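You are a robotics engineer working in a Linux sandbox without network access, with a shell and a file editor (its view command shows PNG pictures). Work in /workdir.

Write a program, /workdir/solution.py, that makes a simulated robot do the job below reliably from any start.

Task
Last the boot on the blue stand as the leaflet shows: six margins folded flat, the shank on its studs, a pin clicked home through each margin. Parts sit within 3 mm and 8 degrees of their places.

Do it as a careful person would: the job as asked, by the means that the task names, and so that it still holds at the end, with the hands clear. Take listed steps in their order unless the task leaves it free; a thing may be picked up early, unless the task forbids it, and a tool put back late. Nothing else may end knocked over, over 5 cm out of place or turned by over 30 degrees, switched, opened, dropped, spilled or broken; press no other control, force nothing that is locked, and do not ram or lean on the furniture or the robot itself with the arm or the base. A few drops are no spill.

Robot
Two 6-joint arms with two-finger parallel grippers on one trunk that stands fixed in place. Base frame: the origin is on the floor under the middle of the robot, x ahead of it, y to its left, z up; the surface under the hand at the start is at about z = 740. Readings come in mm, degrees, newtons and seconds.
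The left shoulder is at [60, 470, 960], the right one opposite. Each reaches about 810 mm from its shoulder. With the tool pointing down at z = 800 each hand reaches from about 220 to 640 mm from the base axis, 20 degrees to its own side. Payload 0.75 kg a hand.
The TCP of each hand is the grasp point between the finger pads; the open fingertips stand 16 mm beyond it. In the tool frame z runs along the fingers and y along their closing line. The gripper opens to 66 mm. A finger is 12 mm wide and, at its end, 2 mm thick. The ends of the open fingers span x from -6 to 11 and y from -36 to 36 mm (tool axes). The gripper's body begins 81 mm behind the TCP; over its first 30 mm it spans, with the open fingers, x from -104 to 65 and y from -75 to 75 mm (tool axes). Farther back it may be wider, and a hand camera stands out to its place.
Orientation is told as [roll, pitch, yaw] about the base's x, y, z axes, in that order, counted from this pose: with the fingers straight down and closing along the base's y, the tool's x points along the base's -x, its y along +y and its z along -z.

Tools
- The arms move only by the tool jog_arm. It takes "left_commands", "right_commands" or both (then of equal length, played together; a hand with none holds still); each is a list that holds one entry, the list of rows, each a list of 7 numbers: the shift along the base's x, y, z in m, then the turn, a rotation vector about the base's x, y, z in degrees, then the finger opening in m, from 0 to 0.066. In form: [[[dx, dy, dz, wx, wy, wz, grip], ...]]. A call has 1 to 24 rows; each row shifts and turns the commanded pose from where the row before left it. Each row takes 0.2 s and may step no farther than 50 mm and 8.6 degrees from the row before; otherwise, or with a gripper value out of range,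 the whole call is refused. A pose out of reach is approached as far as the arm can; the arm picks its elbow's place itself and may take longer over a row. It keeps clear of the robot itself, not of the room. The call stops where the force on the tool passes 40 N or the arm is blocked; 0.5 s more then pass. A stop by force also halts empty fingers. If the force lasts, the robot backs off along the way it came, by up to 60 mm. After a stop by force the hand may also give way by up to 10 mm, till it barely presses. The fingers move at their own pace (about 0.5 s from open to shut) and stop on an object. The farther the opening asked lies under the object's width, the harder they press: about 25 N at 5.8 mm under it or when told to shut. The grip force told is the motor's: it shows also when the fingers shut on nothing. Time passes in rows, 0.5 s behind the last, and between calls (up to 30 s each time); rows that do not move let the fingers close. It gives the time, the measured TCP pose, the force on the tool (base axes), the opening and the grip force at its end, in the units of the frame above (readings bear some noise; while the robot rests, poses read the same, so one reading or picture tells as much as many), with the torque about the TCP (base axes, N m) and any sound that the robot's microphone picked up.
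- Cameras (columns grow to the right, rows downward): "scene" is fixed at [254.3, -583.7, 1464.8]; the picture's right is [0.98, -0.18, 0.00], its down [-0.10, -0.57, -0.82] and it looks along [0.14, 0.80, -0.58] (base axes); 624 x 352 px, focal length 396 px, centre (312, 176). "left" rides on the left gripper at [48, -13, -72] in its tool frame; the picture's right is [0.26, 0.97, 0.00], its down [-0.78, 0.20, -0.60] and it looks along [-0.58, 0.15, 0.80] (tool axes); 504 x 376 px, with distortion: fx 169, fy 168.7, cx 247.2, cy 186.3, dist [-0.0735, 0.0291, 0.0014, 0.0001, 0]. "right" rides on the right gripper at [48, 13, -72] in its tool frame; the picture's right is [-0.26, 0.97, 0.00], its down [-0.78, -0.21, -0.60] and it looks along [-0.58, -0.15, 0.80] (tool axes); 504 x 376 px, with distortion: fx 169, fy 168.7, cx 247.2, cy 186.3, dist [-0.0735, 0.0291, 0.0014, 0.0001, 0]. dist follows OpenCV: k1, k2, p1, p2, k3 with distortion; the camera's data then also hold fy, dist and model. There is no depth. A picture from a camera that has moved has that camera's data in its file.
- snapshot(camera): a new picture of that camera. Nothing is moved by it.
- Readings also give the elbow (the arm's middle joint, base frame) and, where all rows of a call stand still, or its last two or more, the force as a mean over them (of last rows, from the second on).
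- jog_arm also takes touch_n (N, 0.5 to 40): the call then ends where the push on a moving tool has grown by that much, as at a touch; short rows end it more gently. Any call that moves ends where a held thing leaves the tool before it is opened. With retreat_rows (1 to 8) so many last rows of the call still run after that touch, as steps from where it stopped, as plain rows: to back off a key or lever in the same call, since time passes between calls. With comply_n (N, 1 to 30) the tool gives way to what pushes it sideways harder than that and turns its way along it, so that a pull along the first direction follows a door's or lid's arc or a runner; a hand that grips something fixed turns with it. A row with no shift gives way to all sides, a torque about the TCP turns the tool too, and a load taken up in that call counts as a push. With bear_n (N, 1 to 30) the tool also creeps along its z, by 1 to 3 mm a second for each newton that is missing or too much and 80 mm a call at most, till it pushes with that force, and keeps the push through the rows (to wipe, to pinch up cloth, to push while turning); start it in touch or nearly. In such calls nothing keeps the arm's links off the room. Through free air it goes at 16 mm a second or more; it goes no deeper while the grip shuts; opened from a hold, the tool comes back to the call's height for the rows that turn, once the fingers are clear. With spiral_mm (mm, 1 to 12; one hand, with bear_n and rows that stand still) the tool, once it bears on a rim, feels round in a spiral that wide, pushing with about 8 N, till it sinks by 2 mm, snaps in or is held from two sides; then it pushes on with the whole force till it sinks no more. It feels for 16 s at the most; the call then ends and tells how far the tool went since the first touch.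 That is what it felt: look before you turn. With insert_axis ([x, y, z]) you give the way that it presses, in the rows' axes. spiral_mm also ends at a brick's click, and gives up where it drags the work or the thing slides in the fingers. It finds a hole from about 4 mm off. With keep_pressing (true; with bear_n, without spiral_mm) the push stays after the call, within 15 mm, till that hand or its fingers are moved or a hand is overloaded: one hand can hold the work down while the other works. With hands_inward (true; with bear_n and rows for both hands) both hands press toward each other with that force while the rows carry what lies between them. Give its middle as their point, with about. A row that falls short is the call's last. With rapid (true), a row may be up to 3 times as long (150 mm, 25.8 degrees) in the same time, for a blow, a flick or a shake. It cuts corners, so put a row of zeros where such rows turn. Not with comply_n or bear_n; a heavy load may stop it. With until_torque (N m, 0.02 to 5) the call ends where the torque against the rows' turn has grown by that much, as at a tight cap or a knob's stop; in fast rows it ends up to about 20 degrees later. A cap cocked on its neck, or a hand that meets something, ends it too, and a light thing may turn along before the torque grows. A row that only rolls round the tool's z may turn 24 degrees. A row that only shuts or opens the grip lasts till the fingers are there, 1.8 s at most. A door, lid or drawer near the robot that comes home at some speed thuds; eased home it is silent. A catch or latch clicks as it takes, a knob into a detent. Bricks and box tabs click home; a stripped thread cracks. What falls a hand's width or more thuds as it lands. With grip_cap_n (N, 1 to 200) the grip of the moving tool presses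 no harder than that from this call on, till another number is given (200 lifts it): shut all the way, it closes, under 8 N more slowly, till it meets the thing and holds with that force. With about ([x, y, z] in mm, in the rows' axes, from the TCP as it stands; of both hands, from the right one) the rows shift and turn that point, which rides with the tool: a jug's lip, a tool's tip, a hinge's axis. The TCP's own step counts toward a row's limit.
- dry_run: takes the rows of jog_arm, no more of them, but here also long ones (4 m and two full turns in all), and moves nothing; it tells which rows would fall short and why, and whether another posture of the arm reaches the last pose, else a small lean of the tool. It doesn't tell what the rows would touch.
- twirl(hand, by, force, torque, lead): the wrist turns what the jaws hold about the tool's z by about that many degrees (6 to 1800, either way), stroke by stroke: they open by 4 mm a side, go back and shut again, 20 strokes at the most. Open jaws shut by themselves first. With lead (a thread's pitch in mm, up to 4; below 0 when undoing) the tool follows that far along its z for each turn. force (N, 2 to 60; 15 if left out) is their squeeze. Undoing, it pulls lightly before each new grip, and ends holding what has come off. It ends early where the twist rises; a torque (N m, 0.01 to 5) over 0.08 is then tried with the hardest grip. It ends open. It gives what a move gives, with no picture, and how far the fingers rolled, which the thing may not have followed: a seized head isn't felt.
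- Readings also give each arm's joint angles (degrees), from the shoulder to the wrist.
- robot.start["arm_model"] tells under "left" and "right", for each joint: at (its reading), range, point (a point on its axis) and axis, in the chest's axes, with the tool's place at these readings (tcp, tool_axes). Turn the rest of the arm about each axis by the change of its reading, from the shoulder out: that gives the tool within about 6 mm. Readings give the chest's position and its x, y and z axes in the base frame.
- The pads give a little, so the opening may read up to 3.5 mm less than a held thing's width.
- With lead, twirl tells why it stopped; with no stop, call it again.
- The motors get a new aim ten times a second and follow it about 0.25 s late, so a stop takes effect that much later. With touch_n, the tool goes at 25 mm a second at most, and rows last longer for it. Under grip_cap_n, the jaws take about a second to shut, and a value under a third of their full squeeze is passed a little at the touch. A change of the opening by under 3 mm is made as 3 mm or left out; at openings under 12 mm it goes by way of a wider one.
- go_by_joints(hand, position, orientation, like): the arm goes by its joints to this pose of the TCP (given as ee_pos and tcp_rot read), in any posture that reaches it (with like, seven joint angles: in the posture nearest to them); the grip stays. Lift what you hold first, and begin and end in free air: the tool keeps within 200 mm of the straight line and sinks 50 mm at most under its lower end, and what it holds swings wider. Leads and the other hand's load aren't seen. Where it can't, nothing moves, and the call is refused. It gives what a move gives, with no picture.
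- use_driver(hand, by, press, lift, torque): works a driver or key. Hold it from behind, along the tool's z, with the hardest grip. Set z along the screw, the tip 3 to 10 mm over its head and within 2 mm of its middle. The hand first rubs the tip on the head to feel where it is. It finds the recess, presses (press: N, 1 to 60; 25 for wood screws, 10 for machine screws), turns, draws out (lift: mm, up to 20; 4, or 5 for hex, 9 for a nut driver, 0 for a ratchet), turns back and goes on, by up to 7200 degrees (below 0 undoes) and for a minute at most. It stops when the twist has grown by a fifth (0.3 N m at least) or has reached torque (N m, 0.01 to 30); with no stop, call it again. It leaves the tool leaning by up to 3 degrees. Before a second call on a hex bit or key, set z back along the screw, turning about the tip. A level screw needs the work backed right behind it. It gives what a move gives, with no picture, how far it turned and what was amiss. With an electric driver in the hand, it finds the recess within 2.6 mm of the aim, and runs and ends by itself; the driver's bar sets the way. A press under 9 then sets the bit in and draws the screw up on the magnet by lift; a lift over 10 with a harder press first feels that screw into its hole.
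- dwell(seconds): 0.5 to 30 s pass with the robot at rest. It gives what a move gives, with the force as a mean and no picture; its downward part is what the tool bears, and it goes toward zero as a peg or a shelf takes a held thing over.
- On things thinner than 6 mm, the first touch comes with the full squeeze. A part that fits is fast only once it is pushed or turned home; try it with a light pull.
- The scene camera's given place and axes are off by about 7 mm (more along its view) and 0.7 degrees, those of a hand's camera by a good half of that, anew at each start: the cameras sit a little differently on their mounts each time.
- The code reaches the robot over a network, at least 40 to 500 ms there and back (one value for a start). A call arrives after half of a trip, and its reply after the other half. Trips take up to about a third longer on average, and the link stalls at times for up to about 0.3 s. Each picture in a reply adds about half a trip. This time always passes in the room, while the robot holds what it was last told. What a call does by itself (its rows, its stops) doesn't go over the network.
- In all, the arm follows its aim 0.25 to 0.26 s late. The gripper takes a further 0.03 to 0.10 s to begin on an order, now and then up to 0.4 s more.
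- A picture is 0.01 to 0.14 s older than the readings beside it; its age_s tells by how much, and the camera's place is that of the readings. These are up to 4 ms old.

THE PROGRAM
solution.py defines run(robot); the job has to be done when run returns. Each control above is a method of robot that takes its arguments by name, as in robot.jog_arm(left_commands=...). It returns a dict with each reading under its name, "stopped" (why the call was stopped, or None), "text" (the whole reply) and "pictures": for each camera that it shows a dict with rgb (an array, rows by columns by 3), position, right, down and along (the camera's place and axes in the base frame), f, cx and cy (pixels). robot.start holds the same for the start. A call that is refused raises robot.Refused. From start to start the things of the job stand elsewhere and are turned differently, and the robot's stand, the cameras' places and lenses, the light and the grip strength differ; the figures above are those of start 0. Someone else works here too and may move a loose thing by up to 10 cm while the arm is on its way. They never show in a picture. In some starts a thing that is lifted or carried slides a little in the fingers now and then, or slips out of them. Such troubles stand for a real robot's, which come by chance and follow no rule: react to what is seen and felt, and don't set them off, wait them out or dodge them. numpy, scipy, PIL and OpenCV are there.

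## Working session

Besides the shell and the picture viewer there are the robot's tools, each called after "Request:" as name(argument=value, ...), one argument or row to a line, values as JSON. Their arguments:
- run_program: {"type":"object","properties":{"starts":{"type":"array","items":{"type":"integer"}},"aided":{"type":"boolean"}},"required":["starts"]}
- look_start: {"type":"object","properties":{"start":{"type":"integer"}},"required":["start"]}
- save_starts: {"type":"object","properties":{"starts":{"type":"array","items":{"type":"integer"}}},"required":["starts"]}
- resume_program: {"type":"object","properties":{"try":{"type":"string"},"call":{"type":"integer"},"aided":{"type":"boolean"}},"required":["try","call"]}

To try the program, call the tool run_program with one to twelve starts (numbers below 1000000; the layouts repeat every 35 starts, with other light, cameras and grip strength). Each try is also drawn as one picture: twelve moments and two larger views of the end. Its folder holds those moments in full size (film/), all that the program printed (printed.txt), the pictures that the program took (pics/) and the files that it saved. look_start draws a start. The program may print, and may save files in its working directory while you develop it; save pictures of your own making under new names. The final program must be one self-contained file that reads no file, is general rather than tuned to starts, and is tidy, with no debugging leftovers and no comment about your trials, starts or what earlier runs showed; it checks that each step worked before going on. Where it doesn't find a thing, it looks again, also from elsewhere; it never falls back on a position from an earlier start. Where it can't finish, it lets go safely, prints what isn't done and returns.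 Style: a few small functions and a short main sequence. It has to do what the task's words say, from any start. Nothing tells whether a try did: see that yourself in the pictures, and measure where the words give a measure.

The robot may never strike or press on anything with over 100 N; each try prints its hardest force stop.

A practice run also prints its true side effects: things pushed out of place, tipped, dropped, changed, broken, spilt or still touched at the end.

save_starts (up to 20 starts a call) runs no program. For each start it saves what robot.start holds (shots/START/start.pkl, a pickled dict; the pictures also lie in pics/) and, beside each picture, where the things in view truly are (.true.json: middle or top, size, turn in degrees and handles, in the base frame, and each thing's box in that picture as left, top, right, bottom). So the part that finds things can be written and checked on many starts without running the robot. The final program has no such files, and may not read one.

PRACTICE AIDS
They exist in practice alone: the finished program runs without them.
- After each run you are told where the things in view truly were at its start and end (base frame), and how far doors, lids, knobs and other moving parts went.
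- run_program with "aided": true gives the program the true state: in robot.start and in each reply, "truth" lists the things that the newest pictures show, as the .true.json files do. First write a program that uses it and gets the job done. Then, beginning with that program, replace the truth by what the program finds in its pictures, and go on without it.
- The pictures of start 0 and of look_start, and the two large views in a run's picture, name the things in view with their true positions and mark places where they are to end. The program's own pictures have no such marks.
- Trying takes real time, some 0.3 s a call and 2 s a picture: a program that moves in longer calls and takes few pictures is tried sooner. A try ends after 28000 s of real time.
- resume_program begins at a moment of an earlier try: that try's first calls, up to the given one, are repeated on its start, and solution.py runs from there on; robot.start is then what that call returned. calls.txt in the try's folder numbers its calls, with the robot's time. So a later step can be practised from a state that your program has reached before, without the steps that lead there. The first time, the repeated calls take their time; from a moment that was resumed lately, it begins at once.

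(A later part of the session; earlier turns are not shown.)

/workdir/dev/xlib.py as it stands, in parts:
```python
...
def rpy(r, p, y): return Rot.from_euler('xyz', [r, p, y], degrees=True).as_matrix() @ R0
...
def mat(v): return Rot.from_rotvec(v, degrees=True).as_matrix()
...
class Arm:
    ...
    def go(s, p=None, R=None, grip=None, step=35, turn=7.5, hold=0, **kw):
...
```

```bash
cd /workdir; ls runs/004_start0 runs/004_start0/pics; head -c 5000 runs/004_start0/printed.txt; cat runs/004_start0/calls.txt | cut -c1-200 | head -40
```

```text
runs/004_start0:
calls.txt
film
film.png
log.pkl
pics
printed.txt
solution.py

runs/004_start0/pics:
000_left.json
000_left.png
000_right.json
000_right.png
000_scene.json
000_scene.png
002_left.json
002_left.png
004_left.json
004_left.png
007_left.json
007_left.png
009_left.json
009_left.png
011_left.json
011_left.png
013_left.json
013_left.png
016_left.json
016_left.png
019_left.json
019_left.png
022_left.json
022_left.png
024_left.json
024_left.png
026_left.json
026_left.png
028_left.json
028_left.png
032_left.json
032_left.png
034_left.json
034_left.png
038_left.json
038_left.png
040_left.json
040_left.png
041_scene.json
041_scene.png
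right cmd [ 280. -250. 1080.] [-0.7  0.3 -0. ] err [-0.5  1.4  3.3] [-0.1  0.5  0. ] w 66.1 f [ 9.9 10.3  8.5] stop None t 2.0 q [45.3, -8.2, 0.0, 94.8, 0.0, 94.5, 45.2]
dict_keys(['stopped', 'text', 'clock', 'left_ee_pos', 'left_tcp_rot', 'left_wrist_force', 'left_wrist_torque', 'left_gripper_width', 'left_gripper_force', 'left_joint angles', 'left_elbow', 'right_ee_pos', 'right_tcp_rot', 'right_wrist_force', 'right_wrist_torque', 'right_gripper_width', 'right_gripper_force', 'right_joint angles', 'right_elbow', "right joints allow a turn about the tool's z of", 'chest position', 'chest axes', 'truth', 'pictures']) clock: 2.0
left_ee_pos: [303.2, 289.1, 1114.6]
left_tcp_rot: [0.3, 0.3, -0.1]
left_wrist_force: [0.0, 0.5, 0.6]
left_wrist_torque: [0.14, 0.2, 0.0]
left_gripper_width: 66.1
left_gripper_force: 0.0
left_joint angles: [36.7, -9.6, 0.0, 90.3, 0.0, 99.8, 36.5]
left_elbow: [67.0, 464.9, 1265.9]
right_ee_pos: [279.5, -248.6, 1083.3]
right_tcp_rot: [-0.8, 0.8, 0.0]
right_wrist_force: [9.9, 10.3, 8.5]
right_wrist_torque: [-0.42, 0.25, -0.01]
right_gripper_width: 66.1
right_gripper_force: 0.0
right_joint angles: [45.3, -8.2, 0.0, 94.8, 0.0, 94.5, 45.2]
right_elbow: [71.1, -459.0, 1264.9]
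right joints allow a turn about the tool's z of: [130.0, -220.0]
chest position: [-0.1, 0.1, 960.0]
chest axes: [[1.0, 0.0, 0.0], [0.0, 1.0, 0.0], [0.0, 0.0, 1.0]] dict_keys([])
dict_keys(['stopped', 'text', 'taken', 'truth', 'pictures']) taken
left cmd [ 460.  230. 1060.] [  0. -40.   0.] err [-2.7 -0.8  2.7] [-0.08  0.1  -0.16] w 66.1 f [ 2.3 -1.8  7.4] stop None t 4.0 q [41.7, 0.8, 0.0, 97.5, -31.6, 54.1, 54.1]
left cmd [ 560.  190. 1020.] [ -0. -60. -10.] err [-6.3  0.4 -3.1] [ 0.11  0.59 -0.2 ] w 66.1 f [-11.5   7.4   1.4] stop None t 5.5 q [37.6, 14.5, 0.0, 98.4, -66.7, 25.6, 79.2]
left cmd [ 580.  100. 1020.] [ -0. -60. -10.] err [-3.5  0.7 -5. ] [ 0.18  0.17 -0.54] w 66.1 f [-14.3  14.8  -2.6] stop None t 6.8 q [44.3, 28.4, 0.0, 77.0, -58.6, 34.3, 71.9]
left cmd [ 590.   10. 1020.] [ -0. -60. -10.] err [-0.3  0.5 -6.9] [ 0.43  0.12 -0.51] w 66.1 f [-18.2  24.6  -4.2] stop None t 8.0 q [50.0, 46.9, 0.0, 44.5, -48.6, 47.4, 59.7]
left cmd [550.  10. 900.] [ -0. -60. -10.] err [-0.9  1.4 -2.2] [-0.23 -0.16  0.05] w 66.1 f [ 2.5 -4.8  4.4] stop None t 9.5 q [53.4, 47.1, 0.0, 67.2, -72.0, 38.7, 92.7]
left cmd [560.  80. 900.] [  0. -60.   0.] err [ -3.7  -0.3 -26.8] [ 1.52  1.36 -0.71] w 66.1 f [ 14.2 -16.6  -8.5] stop None t 10.8 q [50.2, 44.3, 0.0, 76.9, -76.0, 42.6, 101.6]
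left cmd [ 460.   80. 1020.] [0. 0. 0.] err [  3.5   1.5 -10.7] [ 0.  -4.   0.1] w 66.1 f [-18.1  17.4  -6.8] stop None t 13.1 q [44.9, 49.8, 0.0, 20.6, -3.0, 106.8, 44.1]
left cmd [ 490.  280. 1020.] [0. 0. 0.] err [  2.5  -0.3 -24. ] [ 0.7  -2.3   0.11] w 66.1 f [ 20.2 -10.9   3.8] stop None t 14.9 q [24.4, 21.8, 0.0, 72.2, -1.6, 84.2, 24.6]
left cmd [490. 280. 970.] [0. 0. 0.] err [  0.4   0.5 -13.5] [ 0.09 -3.4  -0.2 ] w 66.1 f [10.1 -4.6  4.8] stop None t 15.9 q [24.4, 21.6, 0.0, 80.1, -1.5, 75.3, 24.5]
left cmd [470. 280. 970.] [0. 0. 0.] err [  2.6   3.3 -24.1] [ 0.6  -2.4  -0.19] w 0.0 f [20.  -7.6  0.6] stop None t 17.3 q [25.0, 19.5, 0.0, 85.5, -1.6, 73.1, 25.3]
left cmd [490. 330. 970.] [0. 0. 0.] err [ -0.9  -3.4 -22.1] [ 0.09 -2.3  -0.3 ] w 0.0 f [ 5.5 -4.6 -3. ] stop None t 18.4 q [18.9, 19.2, 0.0, 85.6, -0.9, 73.2, 18.7]
left cmd [490. 220. 970.] [0. 0. 0.] err [ 1.4  4.5 -9.1] [-0.11 -3.9  -0.2 ] w 0.0 f [-19.1  10.   -5. ] stop None t 19.9 q [30.4, 26.5, 0.0, 71.4, -1.8, 78.7, 30.4]
left cmd [ 490.   50. 1000.] [0. 0. 0.] err [  1.9  44.1 -17.9] [-0.2  -3.8  -0.11] w 65.5 f [-14.6  12.9  -3.6] stop None t 21.4 q [41.9, 53.4, 0.0, 19.1, -2.4, 104.6, 41.0]
left cmd [490.  30. 830.] [0. 0. 0.] err [  5.5  44.2 -13.7] [-0.2  -4.    0.09] w 65.5 f [ 6.3 -5.3  5.3] stop None t 23.0 q [43.1, 56.9, 0.0, 44.3, -2.6, 75.8, 43.8]
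left cmd [500.  30. 795.] [0. 0. 0.] err [ -1.1  44.  -10.8] [ 0.  -3.7  0. ] w 65.3 f [-20.9  18.1   7.5] stop None t 24.0 q [42.9, 60.6, 0.0, 43.3, -2.6, 73.5, 43.6]
left cmd [400.  30. 850.] [0. 0. 0.] err [  1.   48.3 -34.4] [ 1.5  -2.6   0.03] w 65.5 f [ 15.8 -17.8  -4.4] stop None t 25.5 q [50.1, 42.2, 0.0, 72.8, -3.3, 64.5, 51.5]
left cmd [324. 117. 800.] [0. 0. 0.] err [  0.2  46.  -25.6] [ 1.29 -3.   -0.17] w 65.5 f [  9.7 -13.2  -6. ] stop None t 26.9 q [50.8, 29.0, 0.0, 108.1, -4.6, 42.1, 54.0]
left cmd [324. 117. 780.] [0. 0. 0.] err [ 3.4 42.2 -9.9] [-0.41 -4.4  -0.22] w 25.6 f [ 2.8 -3.3  6.4] stop None t 28.3 q [50.8, 29.3, 0.0, 108.9, -5.0, 38.8, 54.3]
1 2.0 s jog_arm
2 2.0 s snapshot
3 4.0 s jog_arm
4 4.1 s snapshot
5 5.5 s jog_arm
6 5.6 s snapshot
7 6.8 s jog_arm
8 6.8 s snapshot
9 8.0 s jog_arm
10 8.1 s snapshot
11 9.5 s jog_arm
12 9.6 s snapshot
13 10.8 s jog_arm
14 10.8 s snapshot
15 13.1 s jog_arm
16 14.9 s jog_arm
17 14.9 s snapshot
18 15.9 s jog_arm
19 16.0 s snapshot
20 17.3 s jog_arm
21 17.4 s snapshot
22 18.4 s jog_arm
23 18.4 s snapshot
24 19.9 s jog_arm
25 19.9 s snapshot
26 21.4 s jog_arm
27 23.0 s jog_arm
28 23.0 s snapshot
29 24.0 s jog_arm
30 24.1 s snapshot
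31 25.5 s jog_arm
32 26.9 s jog_arm
33 26.9 s snapshot
34 28.3 s jog_arm
35 28.3 s snapshot
36 28.4 s snapshot
```

View /workdir/runs/004_start0/film.png

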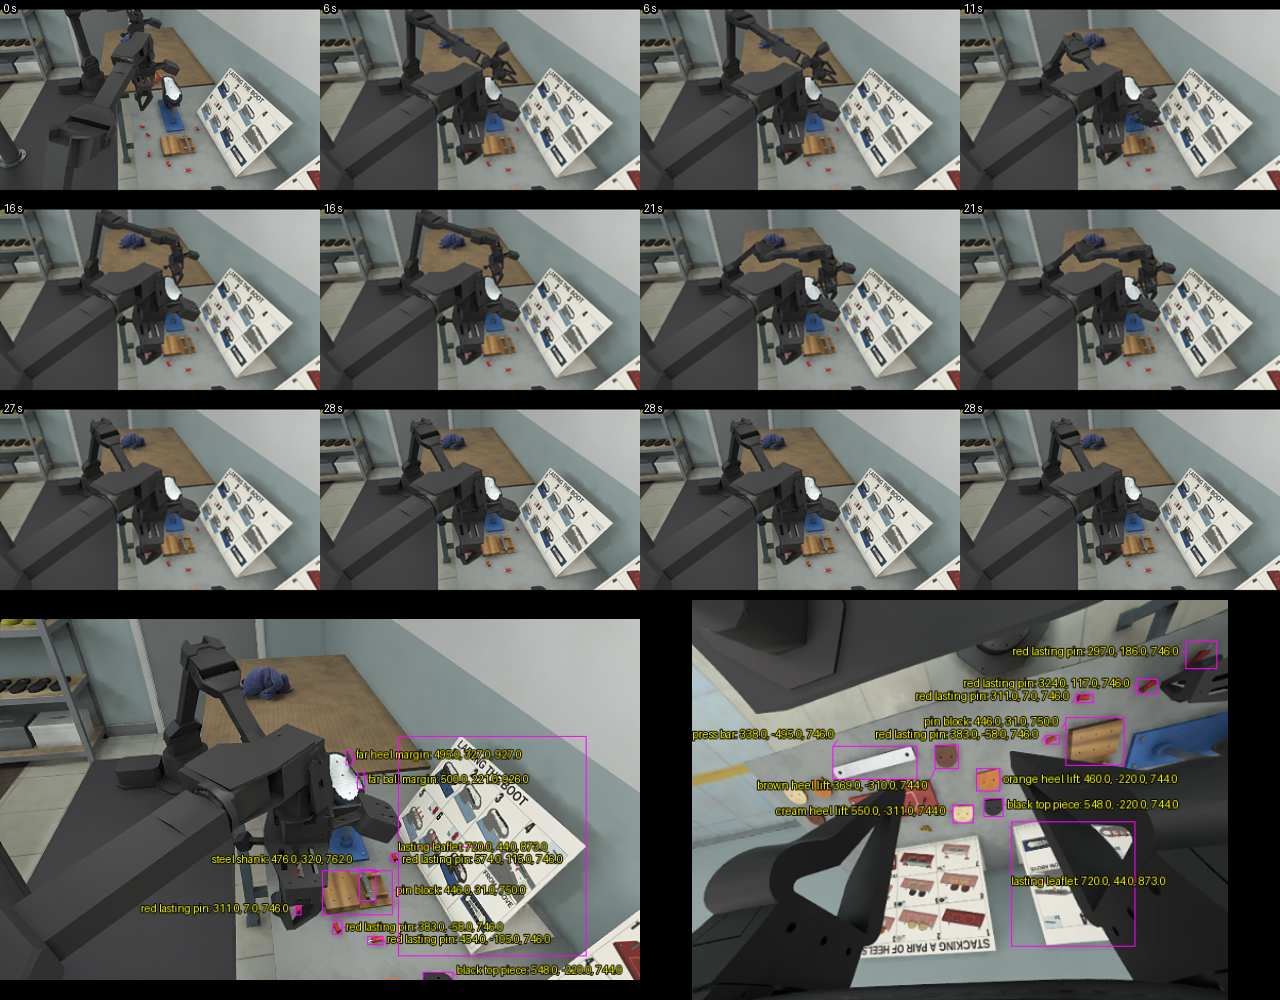

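```bash
cd /workdir; cat > mont.py <<'E'
import sys,cv2,numpy as np
# mont.py out scale cols flip files...
out,s,cols,flip=sys.argv[1],float(sys.argv[2]),int(sys.argv[3]),int(sys.argv[4])
ims=[]
for f in sys.argv[5:]:
    crop=None
    if ':' in f: f,c=f.split(':'); crop=list(map(int,c.split(',')))
    im=cv2.imread(f)
    if crop: im=im[crop[1]:crop[3],crop[0]:crop[2]]
    im=cv2.resize(im,None,fx=s,fy=s,interpolation=cv2.INTER_CUBIC)
    if flip: im=im[::-1,::-1].copy()
    cv2.putText(im,f.split('/')[-1][:-4],(4,14),0,0.5,(0,255,255),1)
    ims.append(im)
h=max(i.shape[0] for i in ims); w=max(i.shape[1] for i in ims)
rows=-(-len(ims)//cols)
M=np.zeros((rows*h,cols*w,3),np.uint8)
for k,i in enumerate(ims): M[k//cols*h:k//cols*h+i.shape[0],k%cols*w:k%cols*w+i.shape[1]]=i
cv2.imwrite(out,M)
E
P=runs/004_start0/pics; python3 mont.py v/a.png 1.5 2 1 $P/004_left.png $P/007_left.png $P/009_left.png $P/011_left.png $P/013_left.png $P/016_left.png
```

```text
(no output)
```

View /workdir/v/a.png

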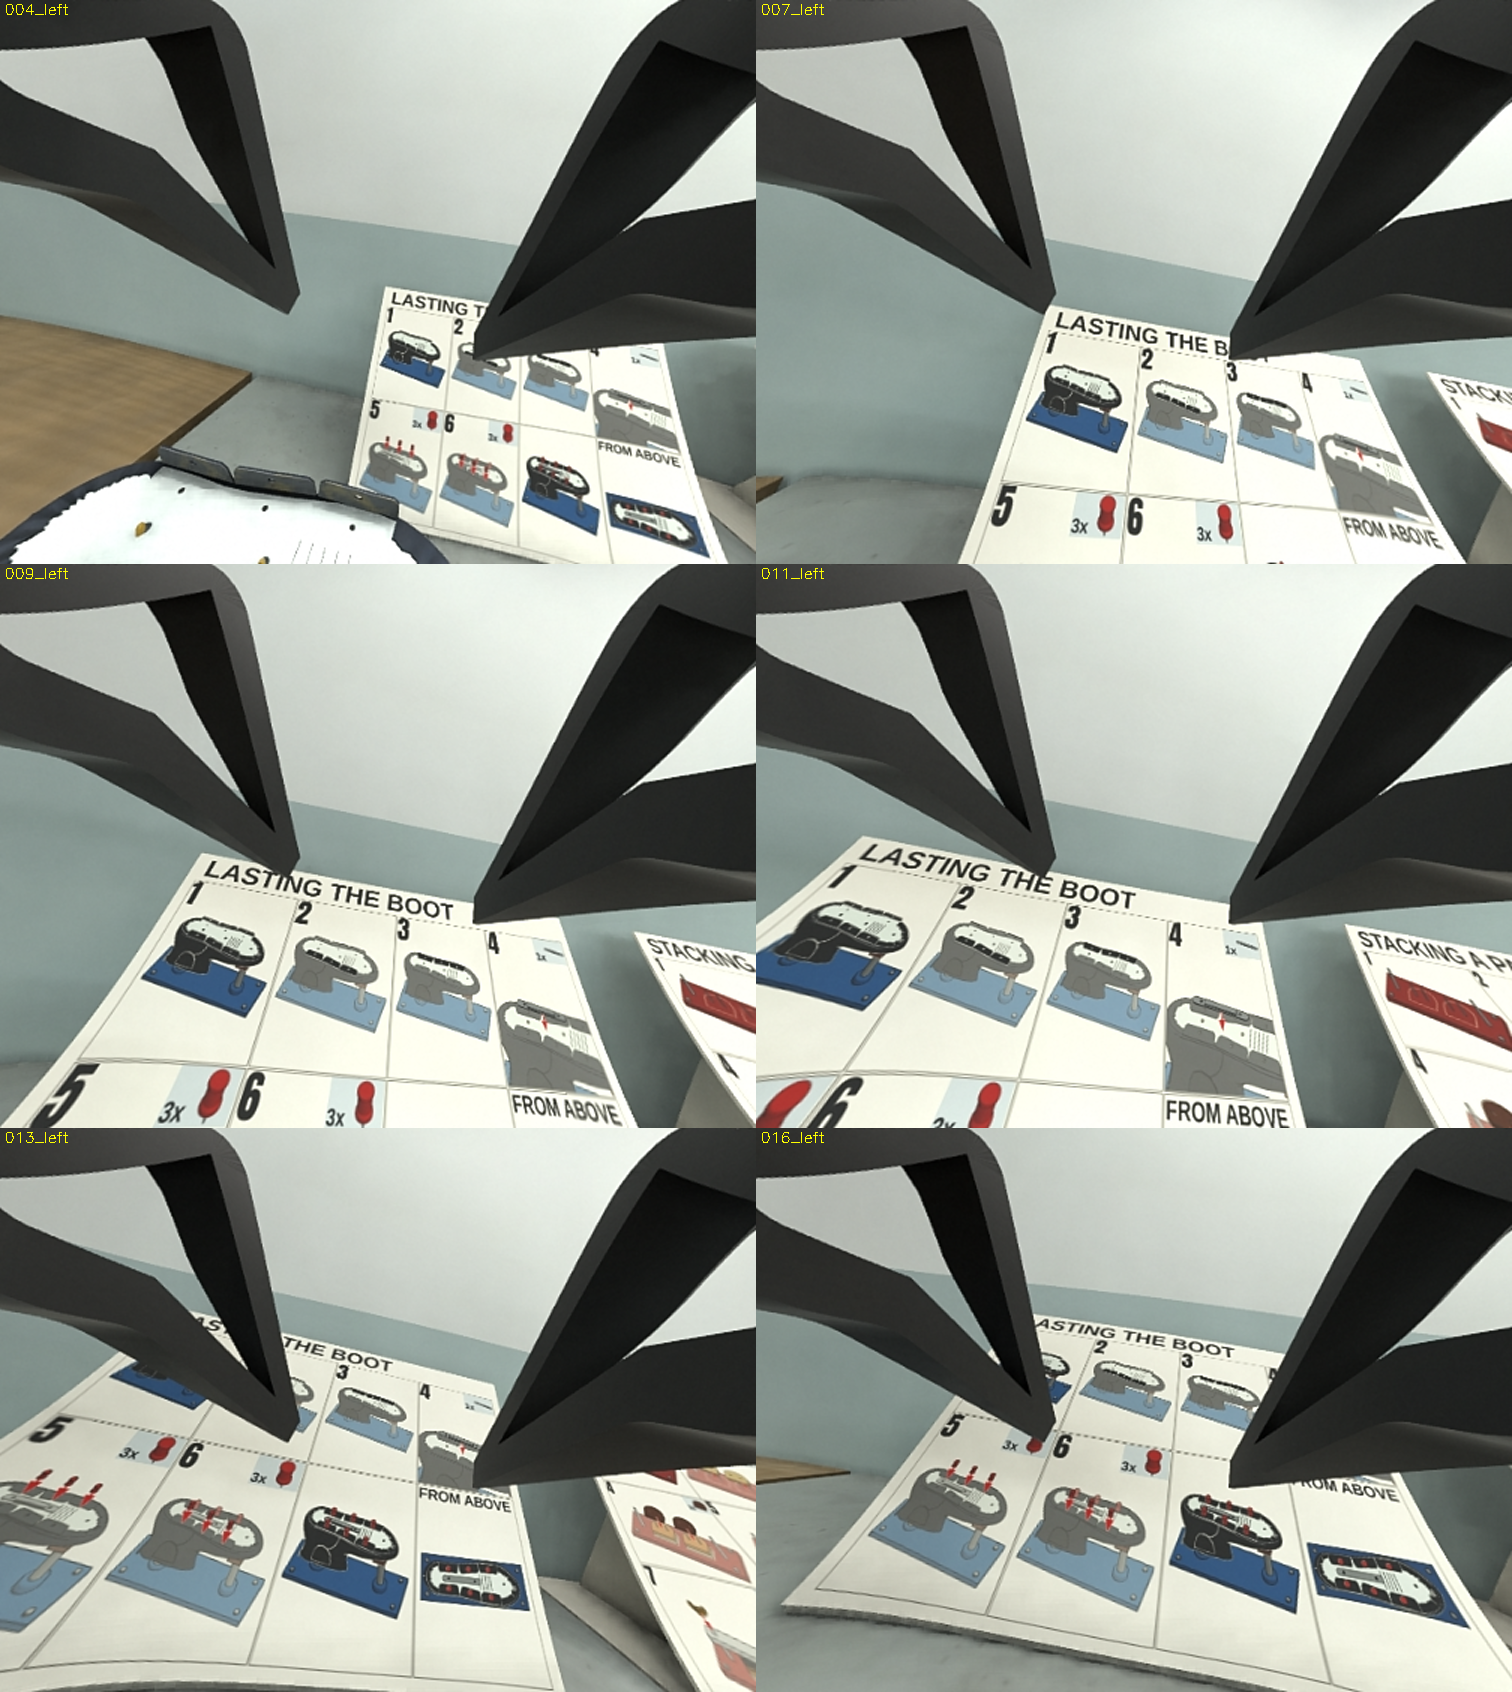

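```bash
cd /workdir; P=runs/004_start0/pics; python3 mont.py v/a.png 4.5 1 1 $P/011_left.png:140,20,504,190 $P/016_left.png:20,20,420,190; python3 mont.py v/b.png 1.5 2 0 $P/019_left.png $P/022_left.png $P/024_left.png $P/032_left.png $P/038_left.png $P/040_left.png
```

```text
(no output)
```

View /workdir/v/a.png

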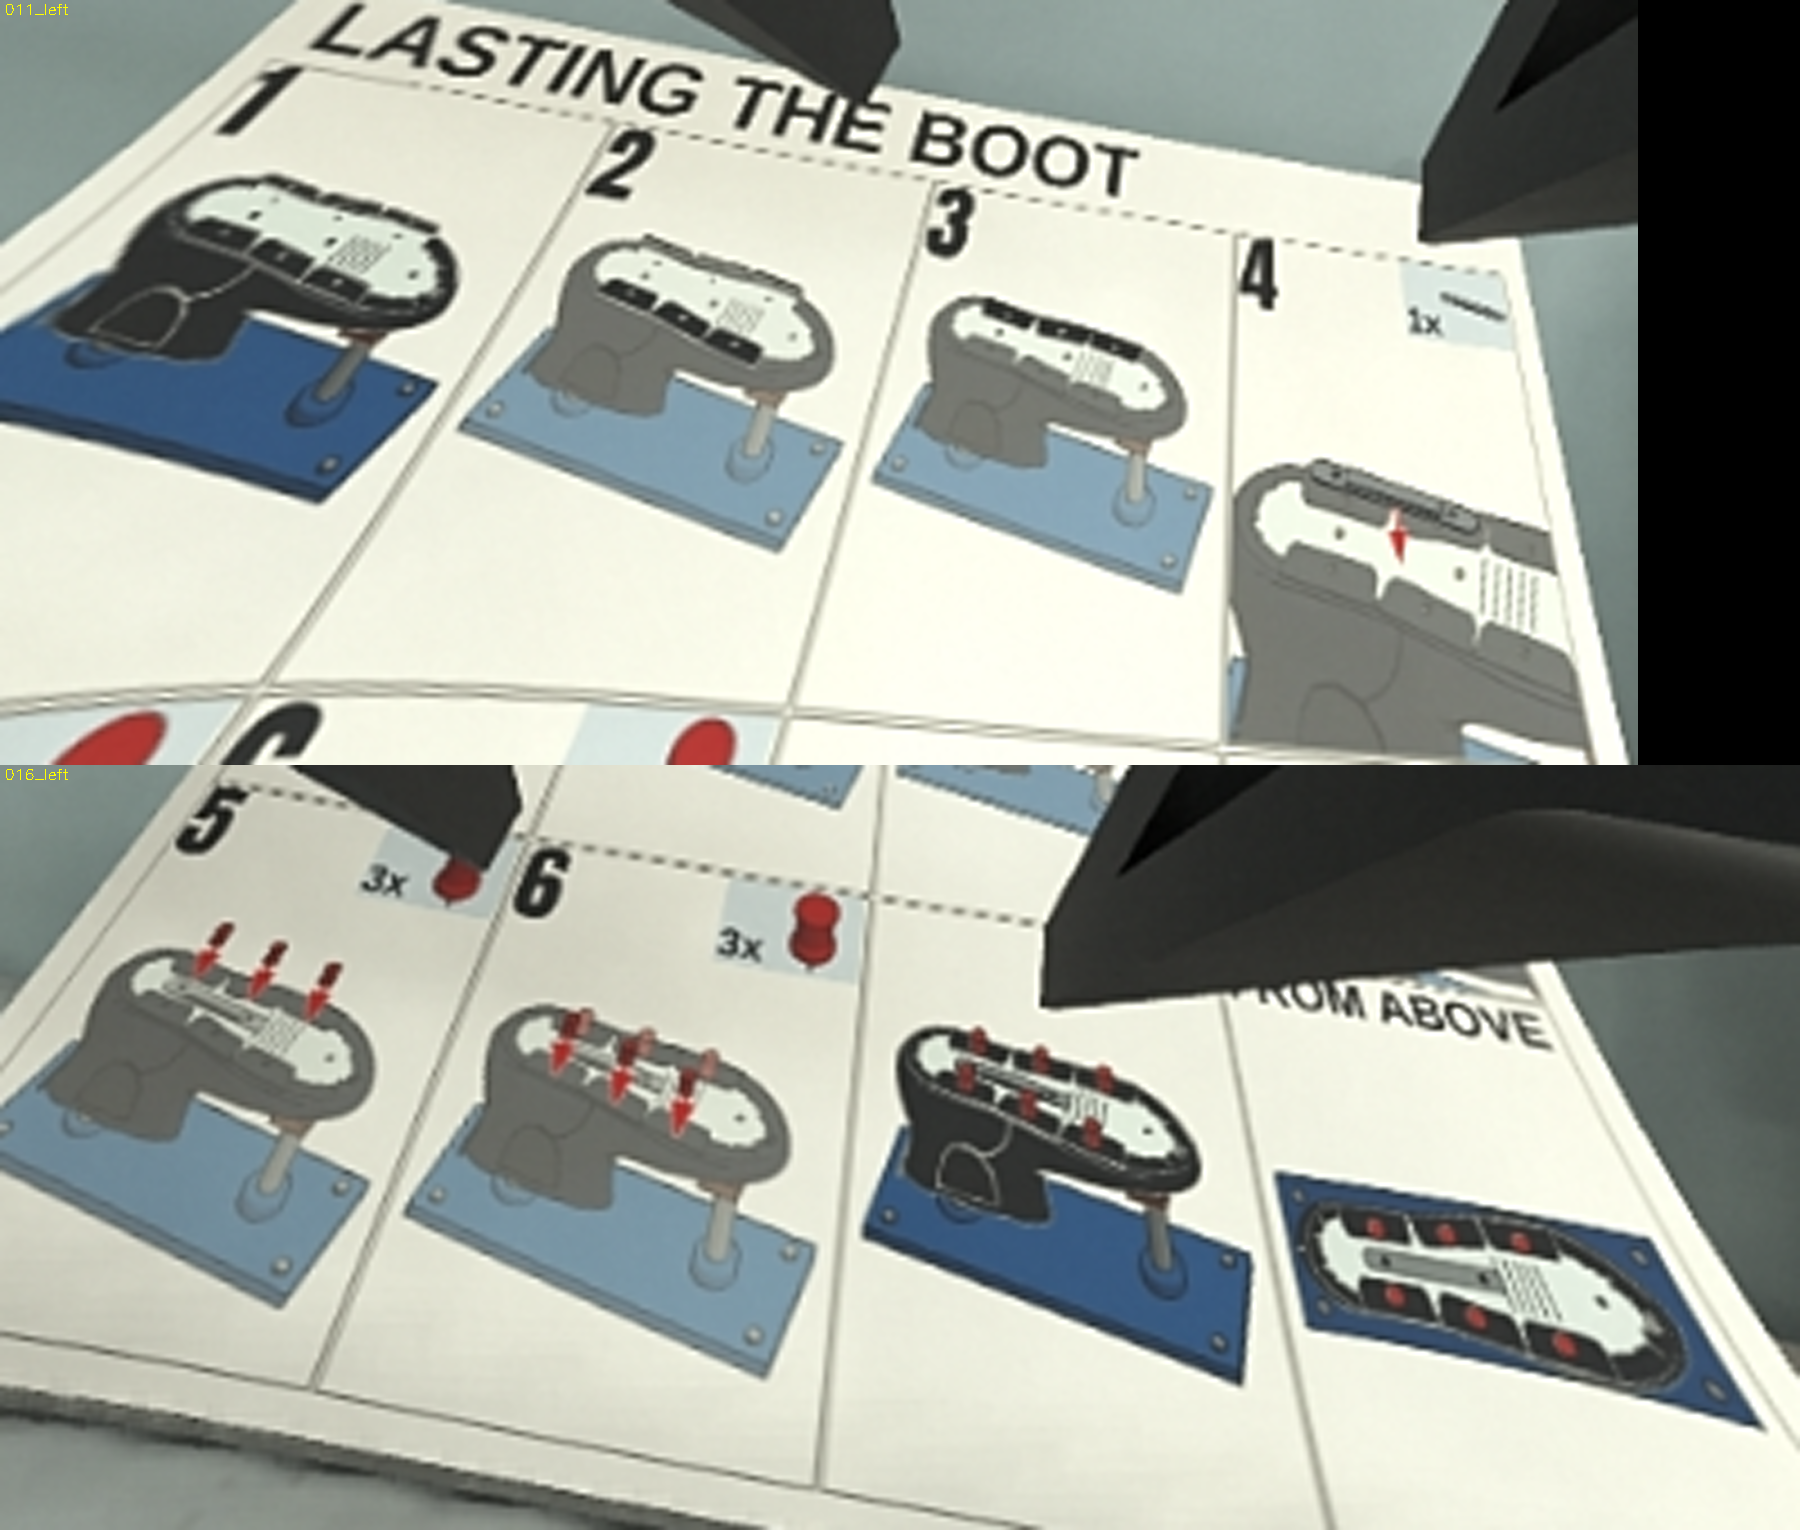

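View /workdir/v/b.png

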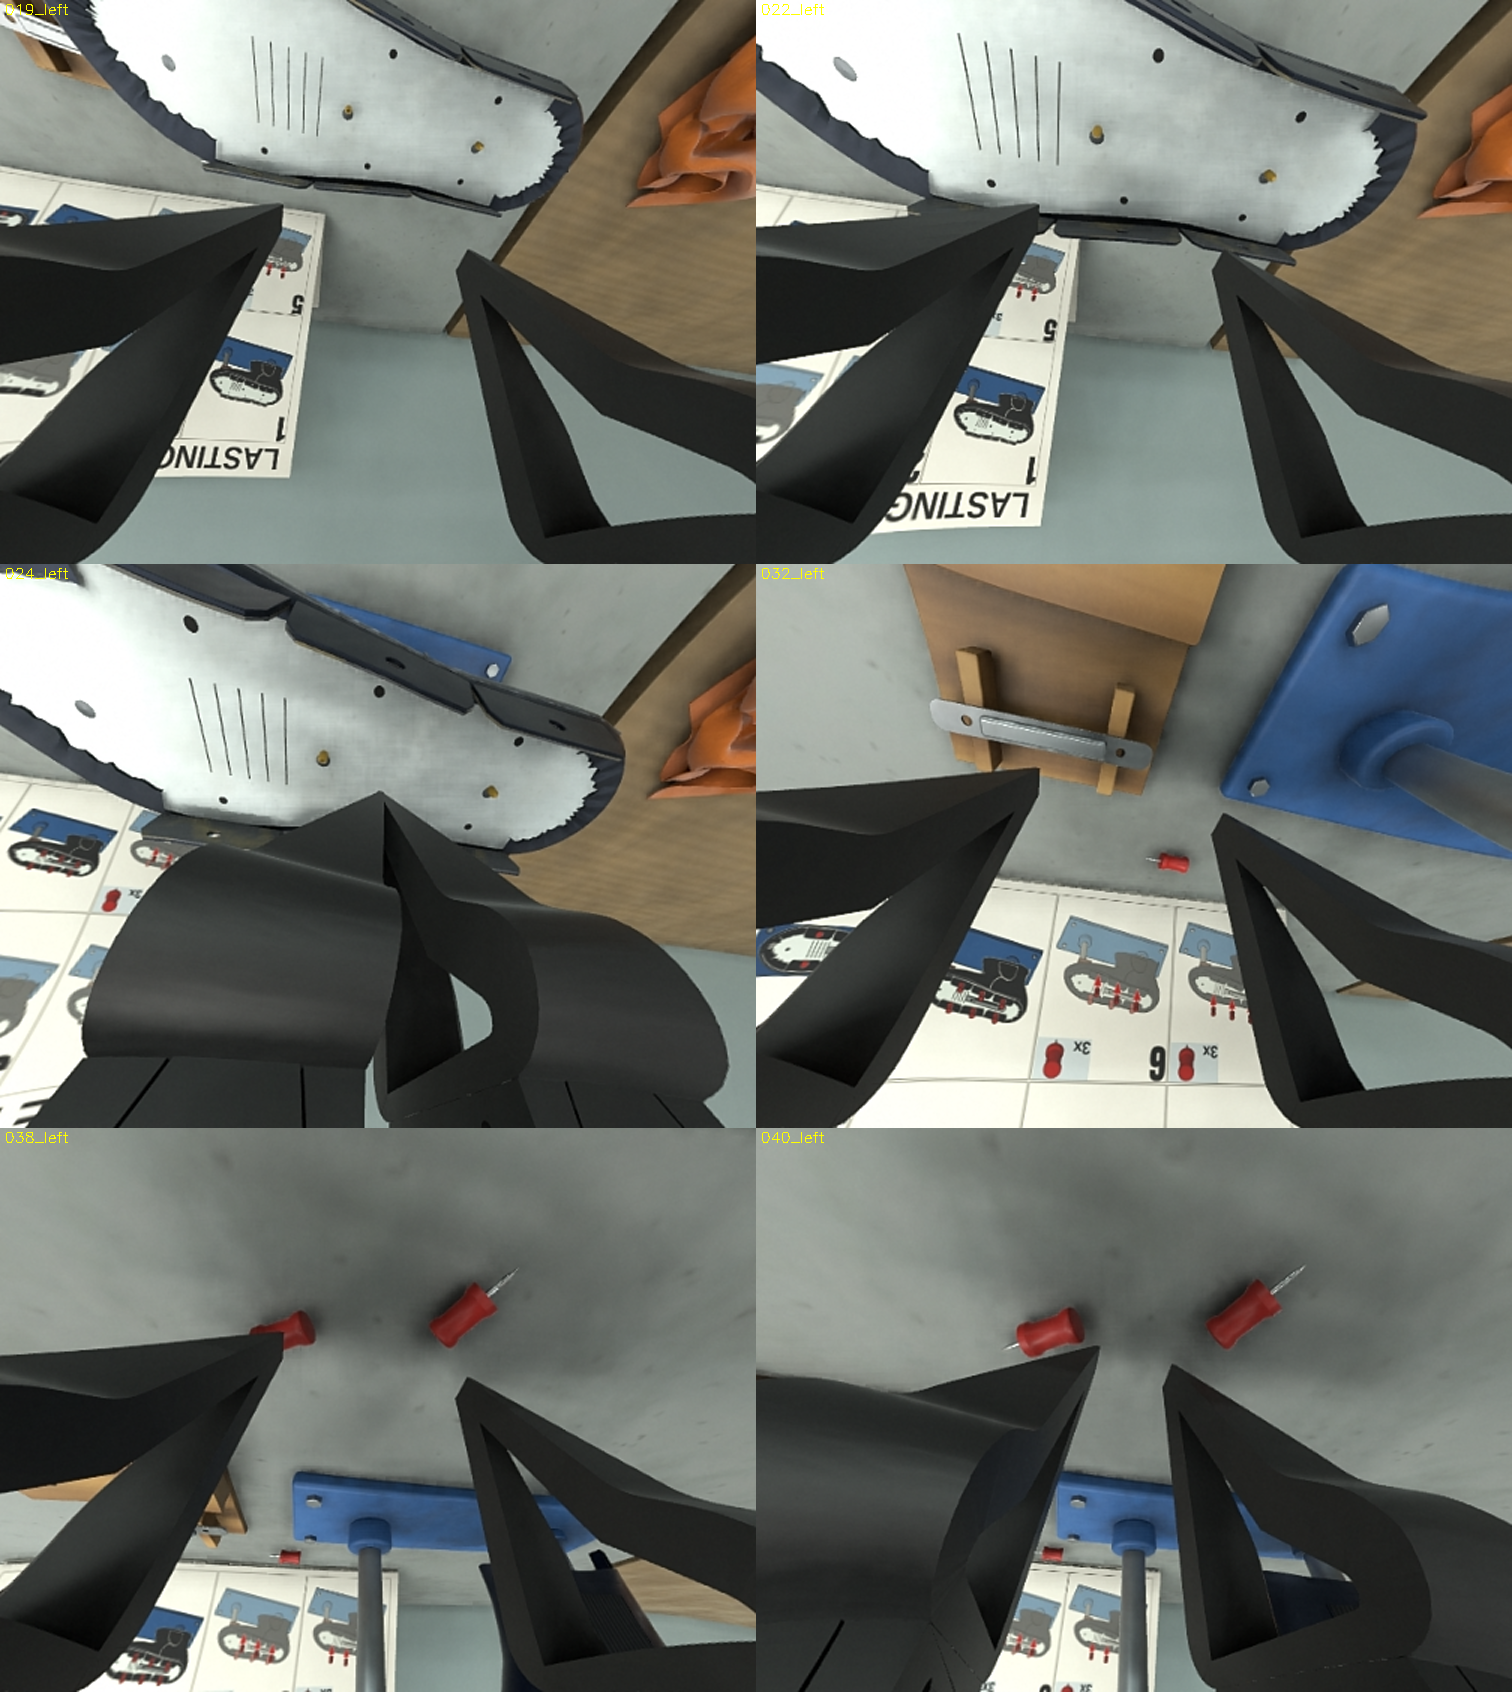

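```bash
cd /workdir; cat > dev/e2.py <<'E'
def run(robot):
    L, Rr = Arm(robot, 'left'), Arm(robot, 'right')
    rng = np.random.default_rng(0)
    D = []
    def rec(a, tag):
        r = a.r
        D.append((tag, a.side, a.cp.copy(), a.cR.copy(), {k: v for k, v in r.items() if k not in ('pictures', 'truth')}))
    Rr.go([300, -300, 1050])
    for a, base, R in [(L, [330, 250, 1020], rpy(0, 0, 0)), (L, [500, 200, 1040], rpy(0, -45, -30)), (L, [330, 60, 860], rpy(0, 20, -50)), (Rr, [400, -250, 860], rpy(0, 0, 30))]:
        base = np.array(base, float)
        if base[1] == 60: a.go([330, 60, 1000], rpy(0, 0, -50))
        a.go(base, R); rec(a, 'base')
        a.go(hold=3); rec(a, 'hold')
        for ax in range(3):
            for sg in (1, -1):
                for k in range(8):
                    a.go(a.cp + np.eye(3)[ax] * 2.5 * sg); rec(a, 'step')
        for k in range(14):
            a.go(base + rng.uniform(-25, 25, 3), mat(rng.uniform(-6, 6, 3)) @ R); rec(a, 'rand')
            if k % 4 == 0:
                a.go(hold=3); rec(a, 'hold')
    pickle.dump((D, robot.start['arm_model']), open('D.pkl', 'wb'))
    print(robot.dry_run(left_commands=[[[0.3, 0, 0, 0, 0, 0, 0.02]]]))
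E
cat dev/xlib.py dev/e2.py > solution.py
```

```text
(no output)
```

Request:
run_program(
  starts=[0,1],
)

```text
start 0: the program ran to its end; ended at 241 s after 275 calls; force stops 0; side effects: none; picture: runs/005_start0/film.png
truly, at the start (base frame, mm): steel shank middle [493.0, 30.0, 762.0], turned -90.0 degrees; red lasting pin middle [311.0, 7.0, 746.0], turned 82.0 degrees; red lasting pin middle [574.0, 115.0, 746.0], turned -91.0 degrees; red lasting pin middle [383.0, -58.0, 746.0], turned 104.0 degrees; red lasting pin middle [324.0, 117.0, 746.0], turned -60.0 degrees; red lasting pin middle [454.0, -105.0, 746.0], turned -177.0 degrees; red lasting pin middle [297.0, 186.0, 746.0], turned 150.0 degrees; near waist margin middle [430.0, 274.0, 926.0], turned to 75.9 degrees (shut 0.0, open 80.0); near heel margin middle [434.0, 327.0, 926.0], turned to 77.1 degrees (shut 0.0, open 80.0); near ball margin middle [424.0, 221.0, 926.0], turned to 77.9 degrees (shut 0.0, open 80.0); far waist margin middle [496.0, 274.0, 926.0], turned to 74.1 degrees (shut 0.0, open 80.0); far heel margin middle [492.0, 327.0, 926.0], turned to 74.5 degrees (shut 0.0, open 80.0); far ball margin middle [500.0, 221.0, 926.0], turned to 76.6 degrees (shut 0.0, open 80.0); pin block middle [448.0, 30.0, 750.0], turned -90.0 degrees; orange heel lift middle [460.0, -220.0, 744.0], turned -88.0 degrees; brown heel lift middle [369.0, -310.0, 744.0], turned -100.0 degrees
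truly, at the end (base frame, mm): steel shank middle [493.0, 30.0, 762.0], turned -90.0 degrees; red lasting pin middle [311.0, 7.0, 746.0], turned 82.0 degrees; red lasting pin middle [574.0, 115.0, 746.0], turned -91.0 degrees; red lasting pin middle [383.0, -58.0, 746.0], turned 104.0 degrees; red lasting pin middle [324.0, 117.0, 746.0], turned -60.0 degrees; red lasting pin middle [454.0, -105.0, 746.0], turned -177.0 degrees; red lasting pin middle [297.0, 186.0, 746.0], turned 150.0 degrees; brown heel lift middle [369.0, -310.0, 744.0], turned -100.0 degrees; orange heel lift middle [460.0, -220.0, 744.0], turned -88.0 degrees; pin block middle [448.0, 30.0, 750.0], turned -90.0 degrees; cream heel lift middle [550.0, -311.0, 744.0], turned -100.0 degrees; black top piece middle [548.0, -220.0, 744.0], turned -98.0 degrees; near ball margin middle [424.0, 221.0, 926.0], turned to 77.9 degrees (shut 0.0, open 80.0); far ball margin middle [500.0, 221.0, 926.0], turned to 76.6 degrees (shut 0.0, open 80.0); near waist margin middle [430.0, 274.0, 926.0], turned to 75.9 degrees (shut 0.0, open 80.0); brass wing nut middle [578.0, -435.0, 750.0], turned -110.0 degrees
truly, parts that move: near waist margin turns from 0 (shut) to 80 (open) degrees: 75.9 at the start, 75.9 to 75.9 on the way, 75.9 at the end; near heel margin turns from 0 (shut) to 80 (open) degrees: 77.1 at the start, 77.1 to 77.1 on the way, 77.1 at the end; near ball margin turns from 0 (shut) to 80 (open) degrees: 77.9 at the start, 77.9 to 77.9 on the way, 77.9 at the end; far waist margin turns from 0 (shut) to 80 (open) degrees: 74.1 at the start, 74.1 to 74.1 on the way, 74.1 at the end; far heel margin turns from 0 (shut) to 80 (open) degrees: 74.5 at the start, 74.5 to 74.5 on the way, 74.5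 at the end; far ball margin turns from 0 (shut) to 80 (open) degrees: 76.6 at the start, 76.6 to 76.6 on the way, 76.6 at the end
top None t 229.4 q [28.1, 18.0, 0.0, 101.8, 7.3, 59.7, -8.7]
right cmd [ 420.69 -251.19  878.19] [ 0.76 -3.37 33.19] err [-3.79 -4.51  0.11] [0.78 2.15 0.1 ] w 66.1 f [ 5.9  1.9 -0.7] stop None t 230.3 q [29.7, 18.1, 0.0, 101.8, 3.1, 58.4, -5.2]
right cmd [ 403.53 -270.31  854.57] [-4.59  2.27 29.05] err [ 1.97 -1.09 11.53] [ 2.   -0.11  0.3 ] w 66.1 f [ 1.2 -0.1  4.3] stop None t 231.2 q [31.3, 18.1, 0.0, 104.3, -3.4, 58.9, 3.6]
right cmd [ 396.19 -245.68  841.13] [ 5.58 -0.88 33.85] err [ 1.01 -2.12 11.67] [ 0.97  0.02 -0.03] w 66.1 f [0.9 1.8 6.3] stop None t 232.3 q [30.2, 19.1, 0.0, 106.1, 8.0, 54.2, -8.4]
right cmd [ 419.84 -245.83  837.01] [ 2.59 -0.64 33.9 ] err [-5.24 -4.27  7.99] [1.51 0.82 0.32] w 66.1 f [-13.2  -6.6   0.5] stop None t 233.1 q [29.7, 22.3, 0.0, 102.5, 5.3, 54.9, -7.6]
right cmd [ 419.84 -245.83  837.01] [ 2.59 -0.64 33.9 ] err [-4.24 -4.37  7.69] [1.42 0.77 0.42] w 66.1 f [-11.7  -7.2   1.6] stop None t 234.5 q [29.7, 22.4, 0.0, 102.2, 5.1, 55.0, -7.6]
right cmd [ 401.61 -234.34  884.85] [-3.5  -2.56 28.78] err [-2.81 -3.46 -6.55] [0.61 2.   0.17] w 66.1 f [11.3  8.1 -4.8] stop None t 235.4 q [35.5, 17.7, 0.0, 102.3, -2.5, 59.3, 7.8]
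right cmd [ 412.65 -253.04  864.42] [-2.63  4.52 27.26] err [-4.25 -2.76  8.58] [1.19 0.36 0.15] w 66.1 f [-14.2  -7.5  -0.8] stop None t 236.2 q [32.1, 20.9, 0.0, 98.4, -1.2, 65.1, 5.0]
right cmd [ 384.53 -231.85  863.22] [ 2.05  4.33 25.11] err [-2.53 -5.55 -3.72] [-0.17  1.88  0.33] w 66.1 f [14.9  9.5 -3.8] stop None t 237.2 q [34.1, 21.1, 0.0, 101.3, 4.0, 63.4, 6.7]
right cmd [ 409.81 -258.6   843.77] [ 1.04 -2.46 27.94] err [-5.01 -2.4  -2.57] [0.15 2.41 0.1 ] w 66.1 f [16.2  9.4 -4.8] stop None t 238.1 q [30.1, 20.5, 0.0, 106.2, 2.9, 52.8, 0.3]
right cmd [ 409.81 -258.6   843.77] [ 1.04 -2.46 27.94] err [-4.91 -2.7  -2.67] [0.24 2.23 0.1 ] w 66.1 f [14.1  9.  -5.6] stop None t 239.5 q [30.0, 20.4, 0.0, 106.4, 2.9, 52.6, 0.2]
right cmd [ 422.18 -265.04  860.61] [-6.98 -0.36 34.63] err [-4.18 -4.86 -3.01] [ 0.65  1.85 -0.23] w 66.1 f [-4.8 -3.2 -7. ] stop None t 240.5 q [31.8, 20.4, 0.0, 102.7, -6.4, 57.7, 0.7]
{'stopped': None, 'text': 'left hand would fall short: row 1 (row 1: joint 2 at its end (1 is at the shoulder); short by 217.0 mm and 0.0 degrees; no clear posture reaches the last pose from here)', 'left hand would fall short': 'row 1 (row 1: joint 2 at its end (1 is at the shoulder); short by 217.0 mm and 0.0 degrees; no clear posture reaches the last pose from here)', 'pictures': {}}

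start 1: the program ran to its end; ended at 238 s after 275 calls; force stops 0; side effects: none; picture: runs/005_start1/film.png
truly, at the start (base frame, mm): steel shank middle [400.0, 52.0, 762.0], turned -68.0 degrees; red lasting pin middle [528.0, -72.0, 746.0], turned 35.0 degrees; red lasting pin middle [402.0, -85.0, 746.0], turned 10.0 degrees; red lasting pin middle [443.0, 55.0, 746.0], turned 11.0 degrees; red lasting pin middle [560.0, 86.0, 746.0], turned 72.0 degrees; red lasting pin middle [325.0, 104.0, 746.0], turned 66.0 degrees; near ball margin middle [424.0, 221.0, 926.0], turned to 77.9 degrees (shut 0.0, open 80.0); near waist margin middle [430.0, 274.0, 926.0], turned to 75.9 degrees (shut 0.0, open 80.0); far ball margin middle [500.0, 221.0, 926.0], turned to 76.6 degrees (shut 0.0, open 80.0); near heel margin middle [434.0, 327.0, 926.0], turned to 77.1 degrees (shut 0.0, open 80.0); far waist margin middle [496.0, 274.0, 926.0], turned to 74.1 degrees (shut 0.0, open 80.0); far heel margin middle [492.0, 327.0, 926.0], turned to 74.5 degrees (shut 0.0, open 80.0); pin block middle [359.0, 35.0, 750.0], turned -68.0 degrees; orange heel lift middle [460.0, -220.0, 744.0], turned -88.0 degrees; brown heel lift middle [369.0, -310.0, 744.0], turned -100.0 degrees
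truly, at the end (base frame, mm): steel shank middle [400.0, 52.0, 762.0], turned -68.0 degrees; red lasting pin middle [528.0, -72.0, 746.0], turned 35.0 degrees; red lasting pin middle [402.0, -85.0, 746.0], turned 10.0 degrees; red lasting pin middle [443.0, 55.0, 746.0], turned 11.0 degrees; red lasting pin middle [560.0, 86.0, 746.0], turned 72.0 degrees; red lasting pin middle [325.0, 104.0, 746.0], turned 66.0 degrees; pin block middle [359.0, 35.0, 750.0], turned -68.0 degrees; brown heel lift middle [369.0, -310.0, 744.0], turned -100.0 degrees; orange heel lift middle [460.0, -220.0, 744.0], turned -88.0 degrees; cream heel lift middle [550.0, -310.0, 744.0], turned -100.0 degrees; black top piece middle [548.0, -220.0, 744.0], turned -98.0 degrees; near ball margin middle [424.0, 221.0, 926.0], turned to 77.9 degrees (shut 0.0, open 80.0); near waist margin middle [430.0, 274.0, 926.0], turned to 75.9 degrees (shut 0.0, open 80.0); far ball margin middle [500.0, 221.0, 926.0], turned to 76.6 degrees (shut 0.0, open 80.0); brass wing nut middle [578.0, -435.0, 750.0], turned -110.0 degrees; press bar middle [338.0, -495.0, 746.0], turned -90.0 degrees
truly, parts that move: near ball margin turns from 0 (shut) to 80 (open) degrees: 77.9 at the start, 77.9 to 77.9 on the way, 77.9 at the end; near waist margin turns from 0 (shut) to 80 (open) degrees: 75.9 at the start, 75.9 to 75.9 on the way, 75.9 at the end; far ball margin turns from 0 (shut) to 80 (open) degrees: 76.6 at the start, 76.6 to 76.6 on the way, 76.6 at the end; near heel margin turns from 0 (shut) to 80 (open) degrees: 77.1 at the start, 77.1 to 77.1 on the way, 77.1 at the end; far waist margin turns from 0 (shut) to 80 (open) degrees: 74.1 at the start, 74.1 to 74.1 on the way, 74.1 at the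 end; far heel margin turns from 0 (shut) to 80 (open) degrees: 74.5 at the start, 74.5 to 74.5 on the way, 74.5 at the end
27.6 q [28.1, 17.9, 0.0, 101.9, 7.2, 59.4, -8.6]
right cmd [ 420.69 -251.19  878.19] [ 0.76 -3.37 33.19] err [-3.19 -3.41  0.21] [ 0.81  1.57 -0.01] w 66.0 f [11.   5.7  0.9] stop None t 228.3 q [29.9, 17.9, 0.0, 102.0, 2.9, 57.8, -4.9]
right cmd [ 403.53 -270.31  854.57] [-4.59  2.27 29.05] err [ 0.67 -0.49 10.33] [ 1.64 -0.09  0.  ] w 66.0 f [2.2 2.  3.8] stop None t 229.3 q [31.7, 18.2, 0.0, 104.5, -3.7, 58.9, 4.4]
right cmd [ 396.19 -245.68  841.13] [ 5.58 -0.88 33.85] err [-0.79 -2.02 10.77] [ 0.83  0.05 -0.13] w 66.0 f [3.3 3.  5.6] stop None t 230.2 q [30.4, 19.0, 0.0, 106.4, 7.8, 54.0, -8.0]
right cmd [ 419.84 -245.83  837.01] [ 2.59 -0.64 33.9 ] err [-5.04 -2.57  6.49] [1.23 0.51 0.02] w 66.0 f [-14.7  -7.8   0.3] stop None t 231.1 q [30.1, 22.5, 0.0, 102.3, 4.8, 54.6, -6.6]
right cmd [ 419.84 -245.83  837.01] [ 2.59 -0.64 33.9 ] err [-4.64 -2.97  6.29] [0.9  0.65 0.11] w 66.0 f [-13.7  -7.2   0.8] stop None t 232.4 q [30.1, 22.7, 0.0, 102.1, 4.6, 55.0, -6.6]
right cmd [ 401.61 -234.34  884.85] [-3.5  -2.56 28.78] err [-1.11 -2.36 -5.35] [ 0.63  1.55 -0.03] w 66.0 f [11.9  7.  -4.6] stop None t 233.4 q [35.5, 17.7, 0.0, 102.0, -2.7, 59.2, 8.2]
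right cmd [ 412.65 -253.04  864.42] [-2.63  4.52 27.26] err [-5.65 -3.26  8.08] [ 0.92  0.22 -0.03] w 66.0 f [-13.7  -9.1   0. ] stop None t 234.2 q [32.3, 20.7, 0.0, 98.8, -1.4, 64.9, 5.5]
right cmd [ 384.53 -231.85  863.22] [ 2.05  4.33 25.11] err [-2.63 -5.15 -4.02] [-0.18  1.43  0.25] w 66.0 f [15.8  9.2 -3.1] stop None t 235.1 q [34.2, 20.9, 0.0, 101.6, 3.7, 62.8, 7.0]
right cmd [ 409.81 -258.6   843.77] [ 1.04 -2.46 27.94] err [-5.31 -2.8  -4.47] [ 0.21  2.1  -0.2 ] w 66.0 f [14.7  9.7 -4.2] stop None t 236.1 q [30.1, 20.5, 0.0, 106.7, 2.8, 52.2, 0.6]
right cmd [ 409.81 -258.6   843.77] [ 1.04 -2.46 27.94] err [-5.11 -3.2  -4.67] [ 0.25  2.01 -0.2 ] w 66.0 f [13.3  7.6 -3.8] stop None t 237.5 q [30.0, 20.5, 0.0, 106.8, 2.8, 52.0, 0.5]
right cmd [ 422.18 -265.04  860.61] [-6.98 -0.36 34.63] err [-6.28 -5.76 -5.81] [ 0.62  2.08 -0.24] w 66.0 f [-4.3 -3.9 -7.4] stop None t 238.4 q [31.9, 20.4, 0.0, 103.3, -6.4, 57.2, 0.9]
{'stopped': None, 'text': 'left hand would fall short: row 1 (row 1: joint 2 at its end (1 is at the shoulder); short by 217.0 mm and 0.0 degrees; no clear posture reaches the last pose from here)', 'left hand would fall short': 'row 1 (row 1: joint 2 at its end (1 is at the shoulder); short by 217.0 mm and 0.0 degrees; no clear posture reaches the last pose from here)', 'pictures': {}}
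```

```bash
ls /workdir/runs
```

```text
002_start1
004_start0
005_start0
005_start1
```

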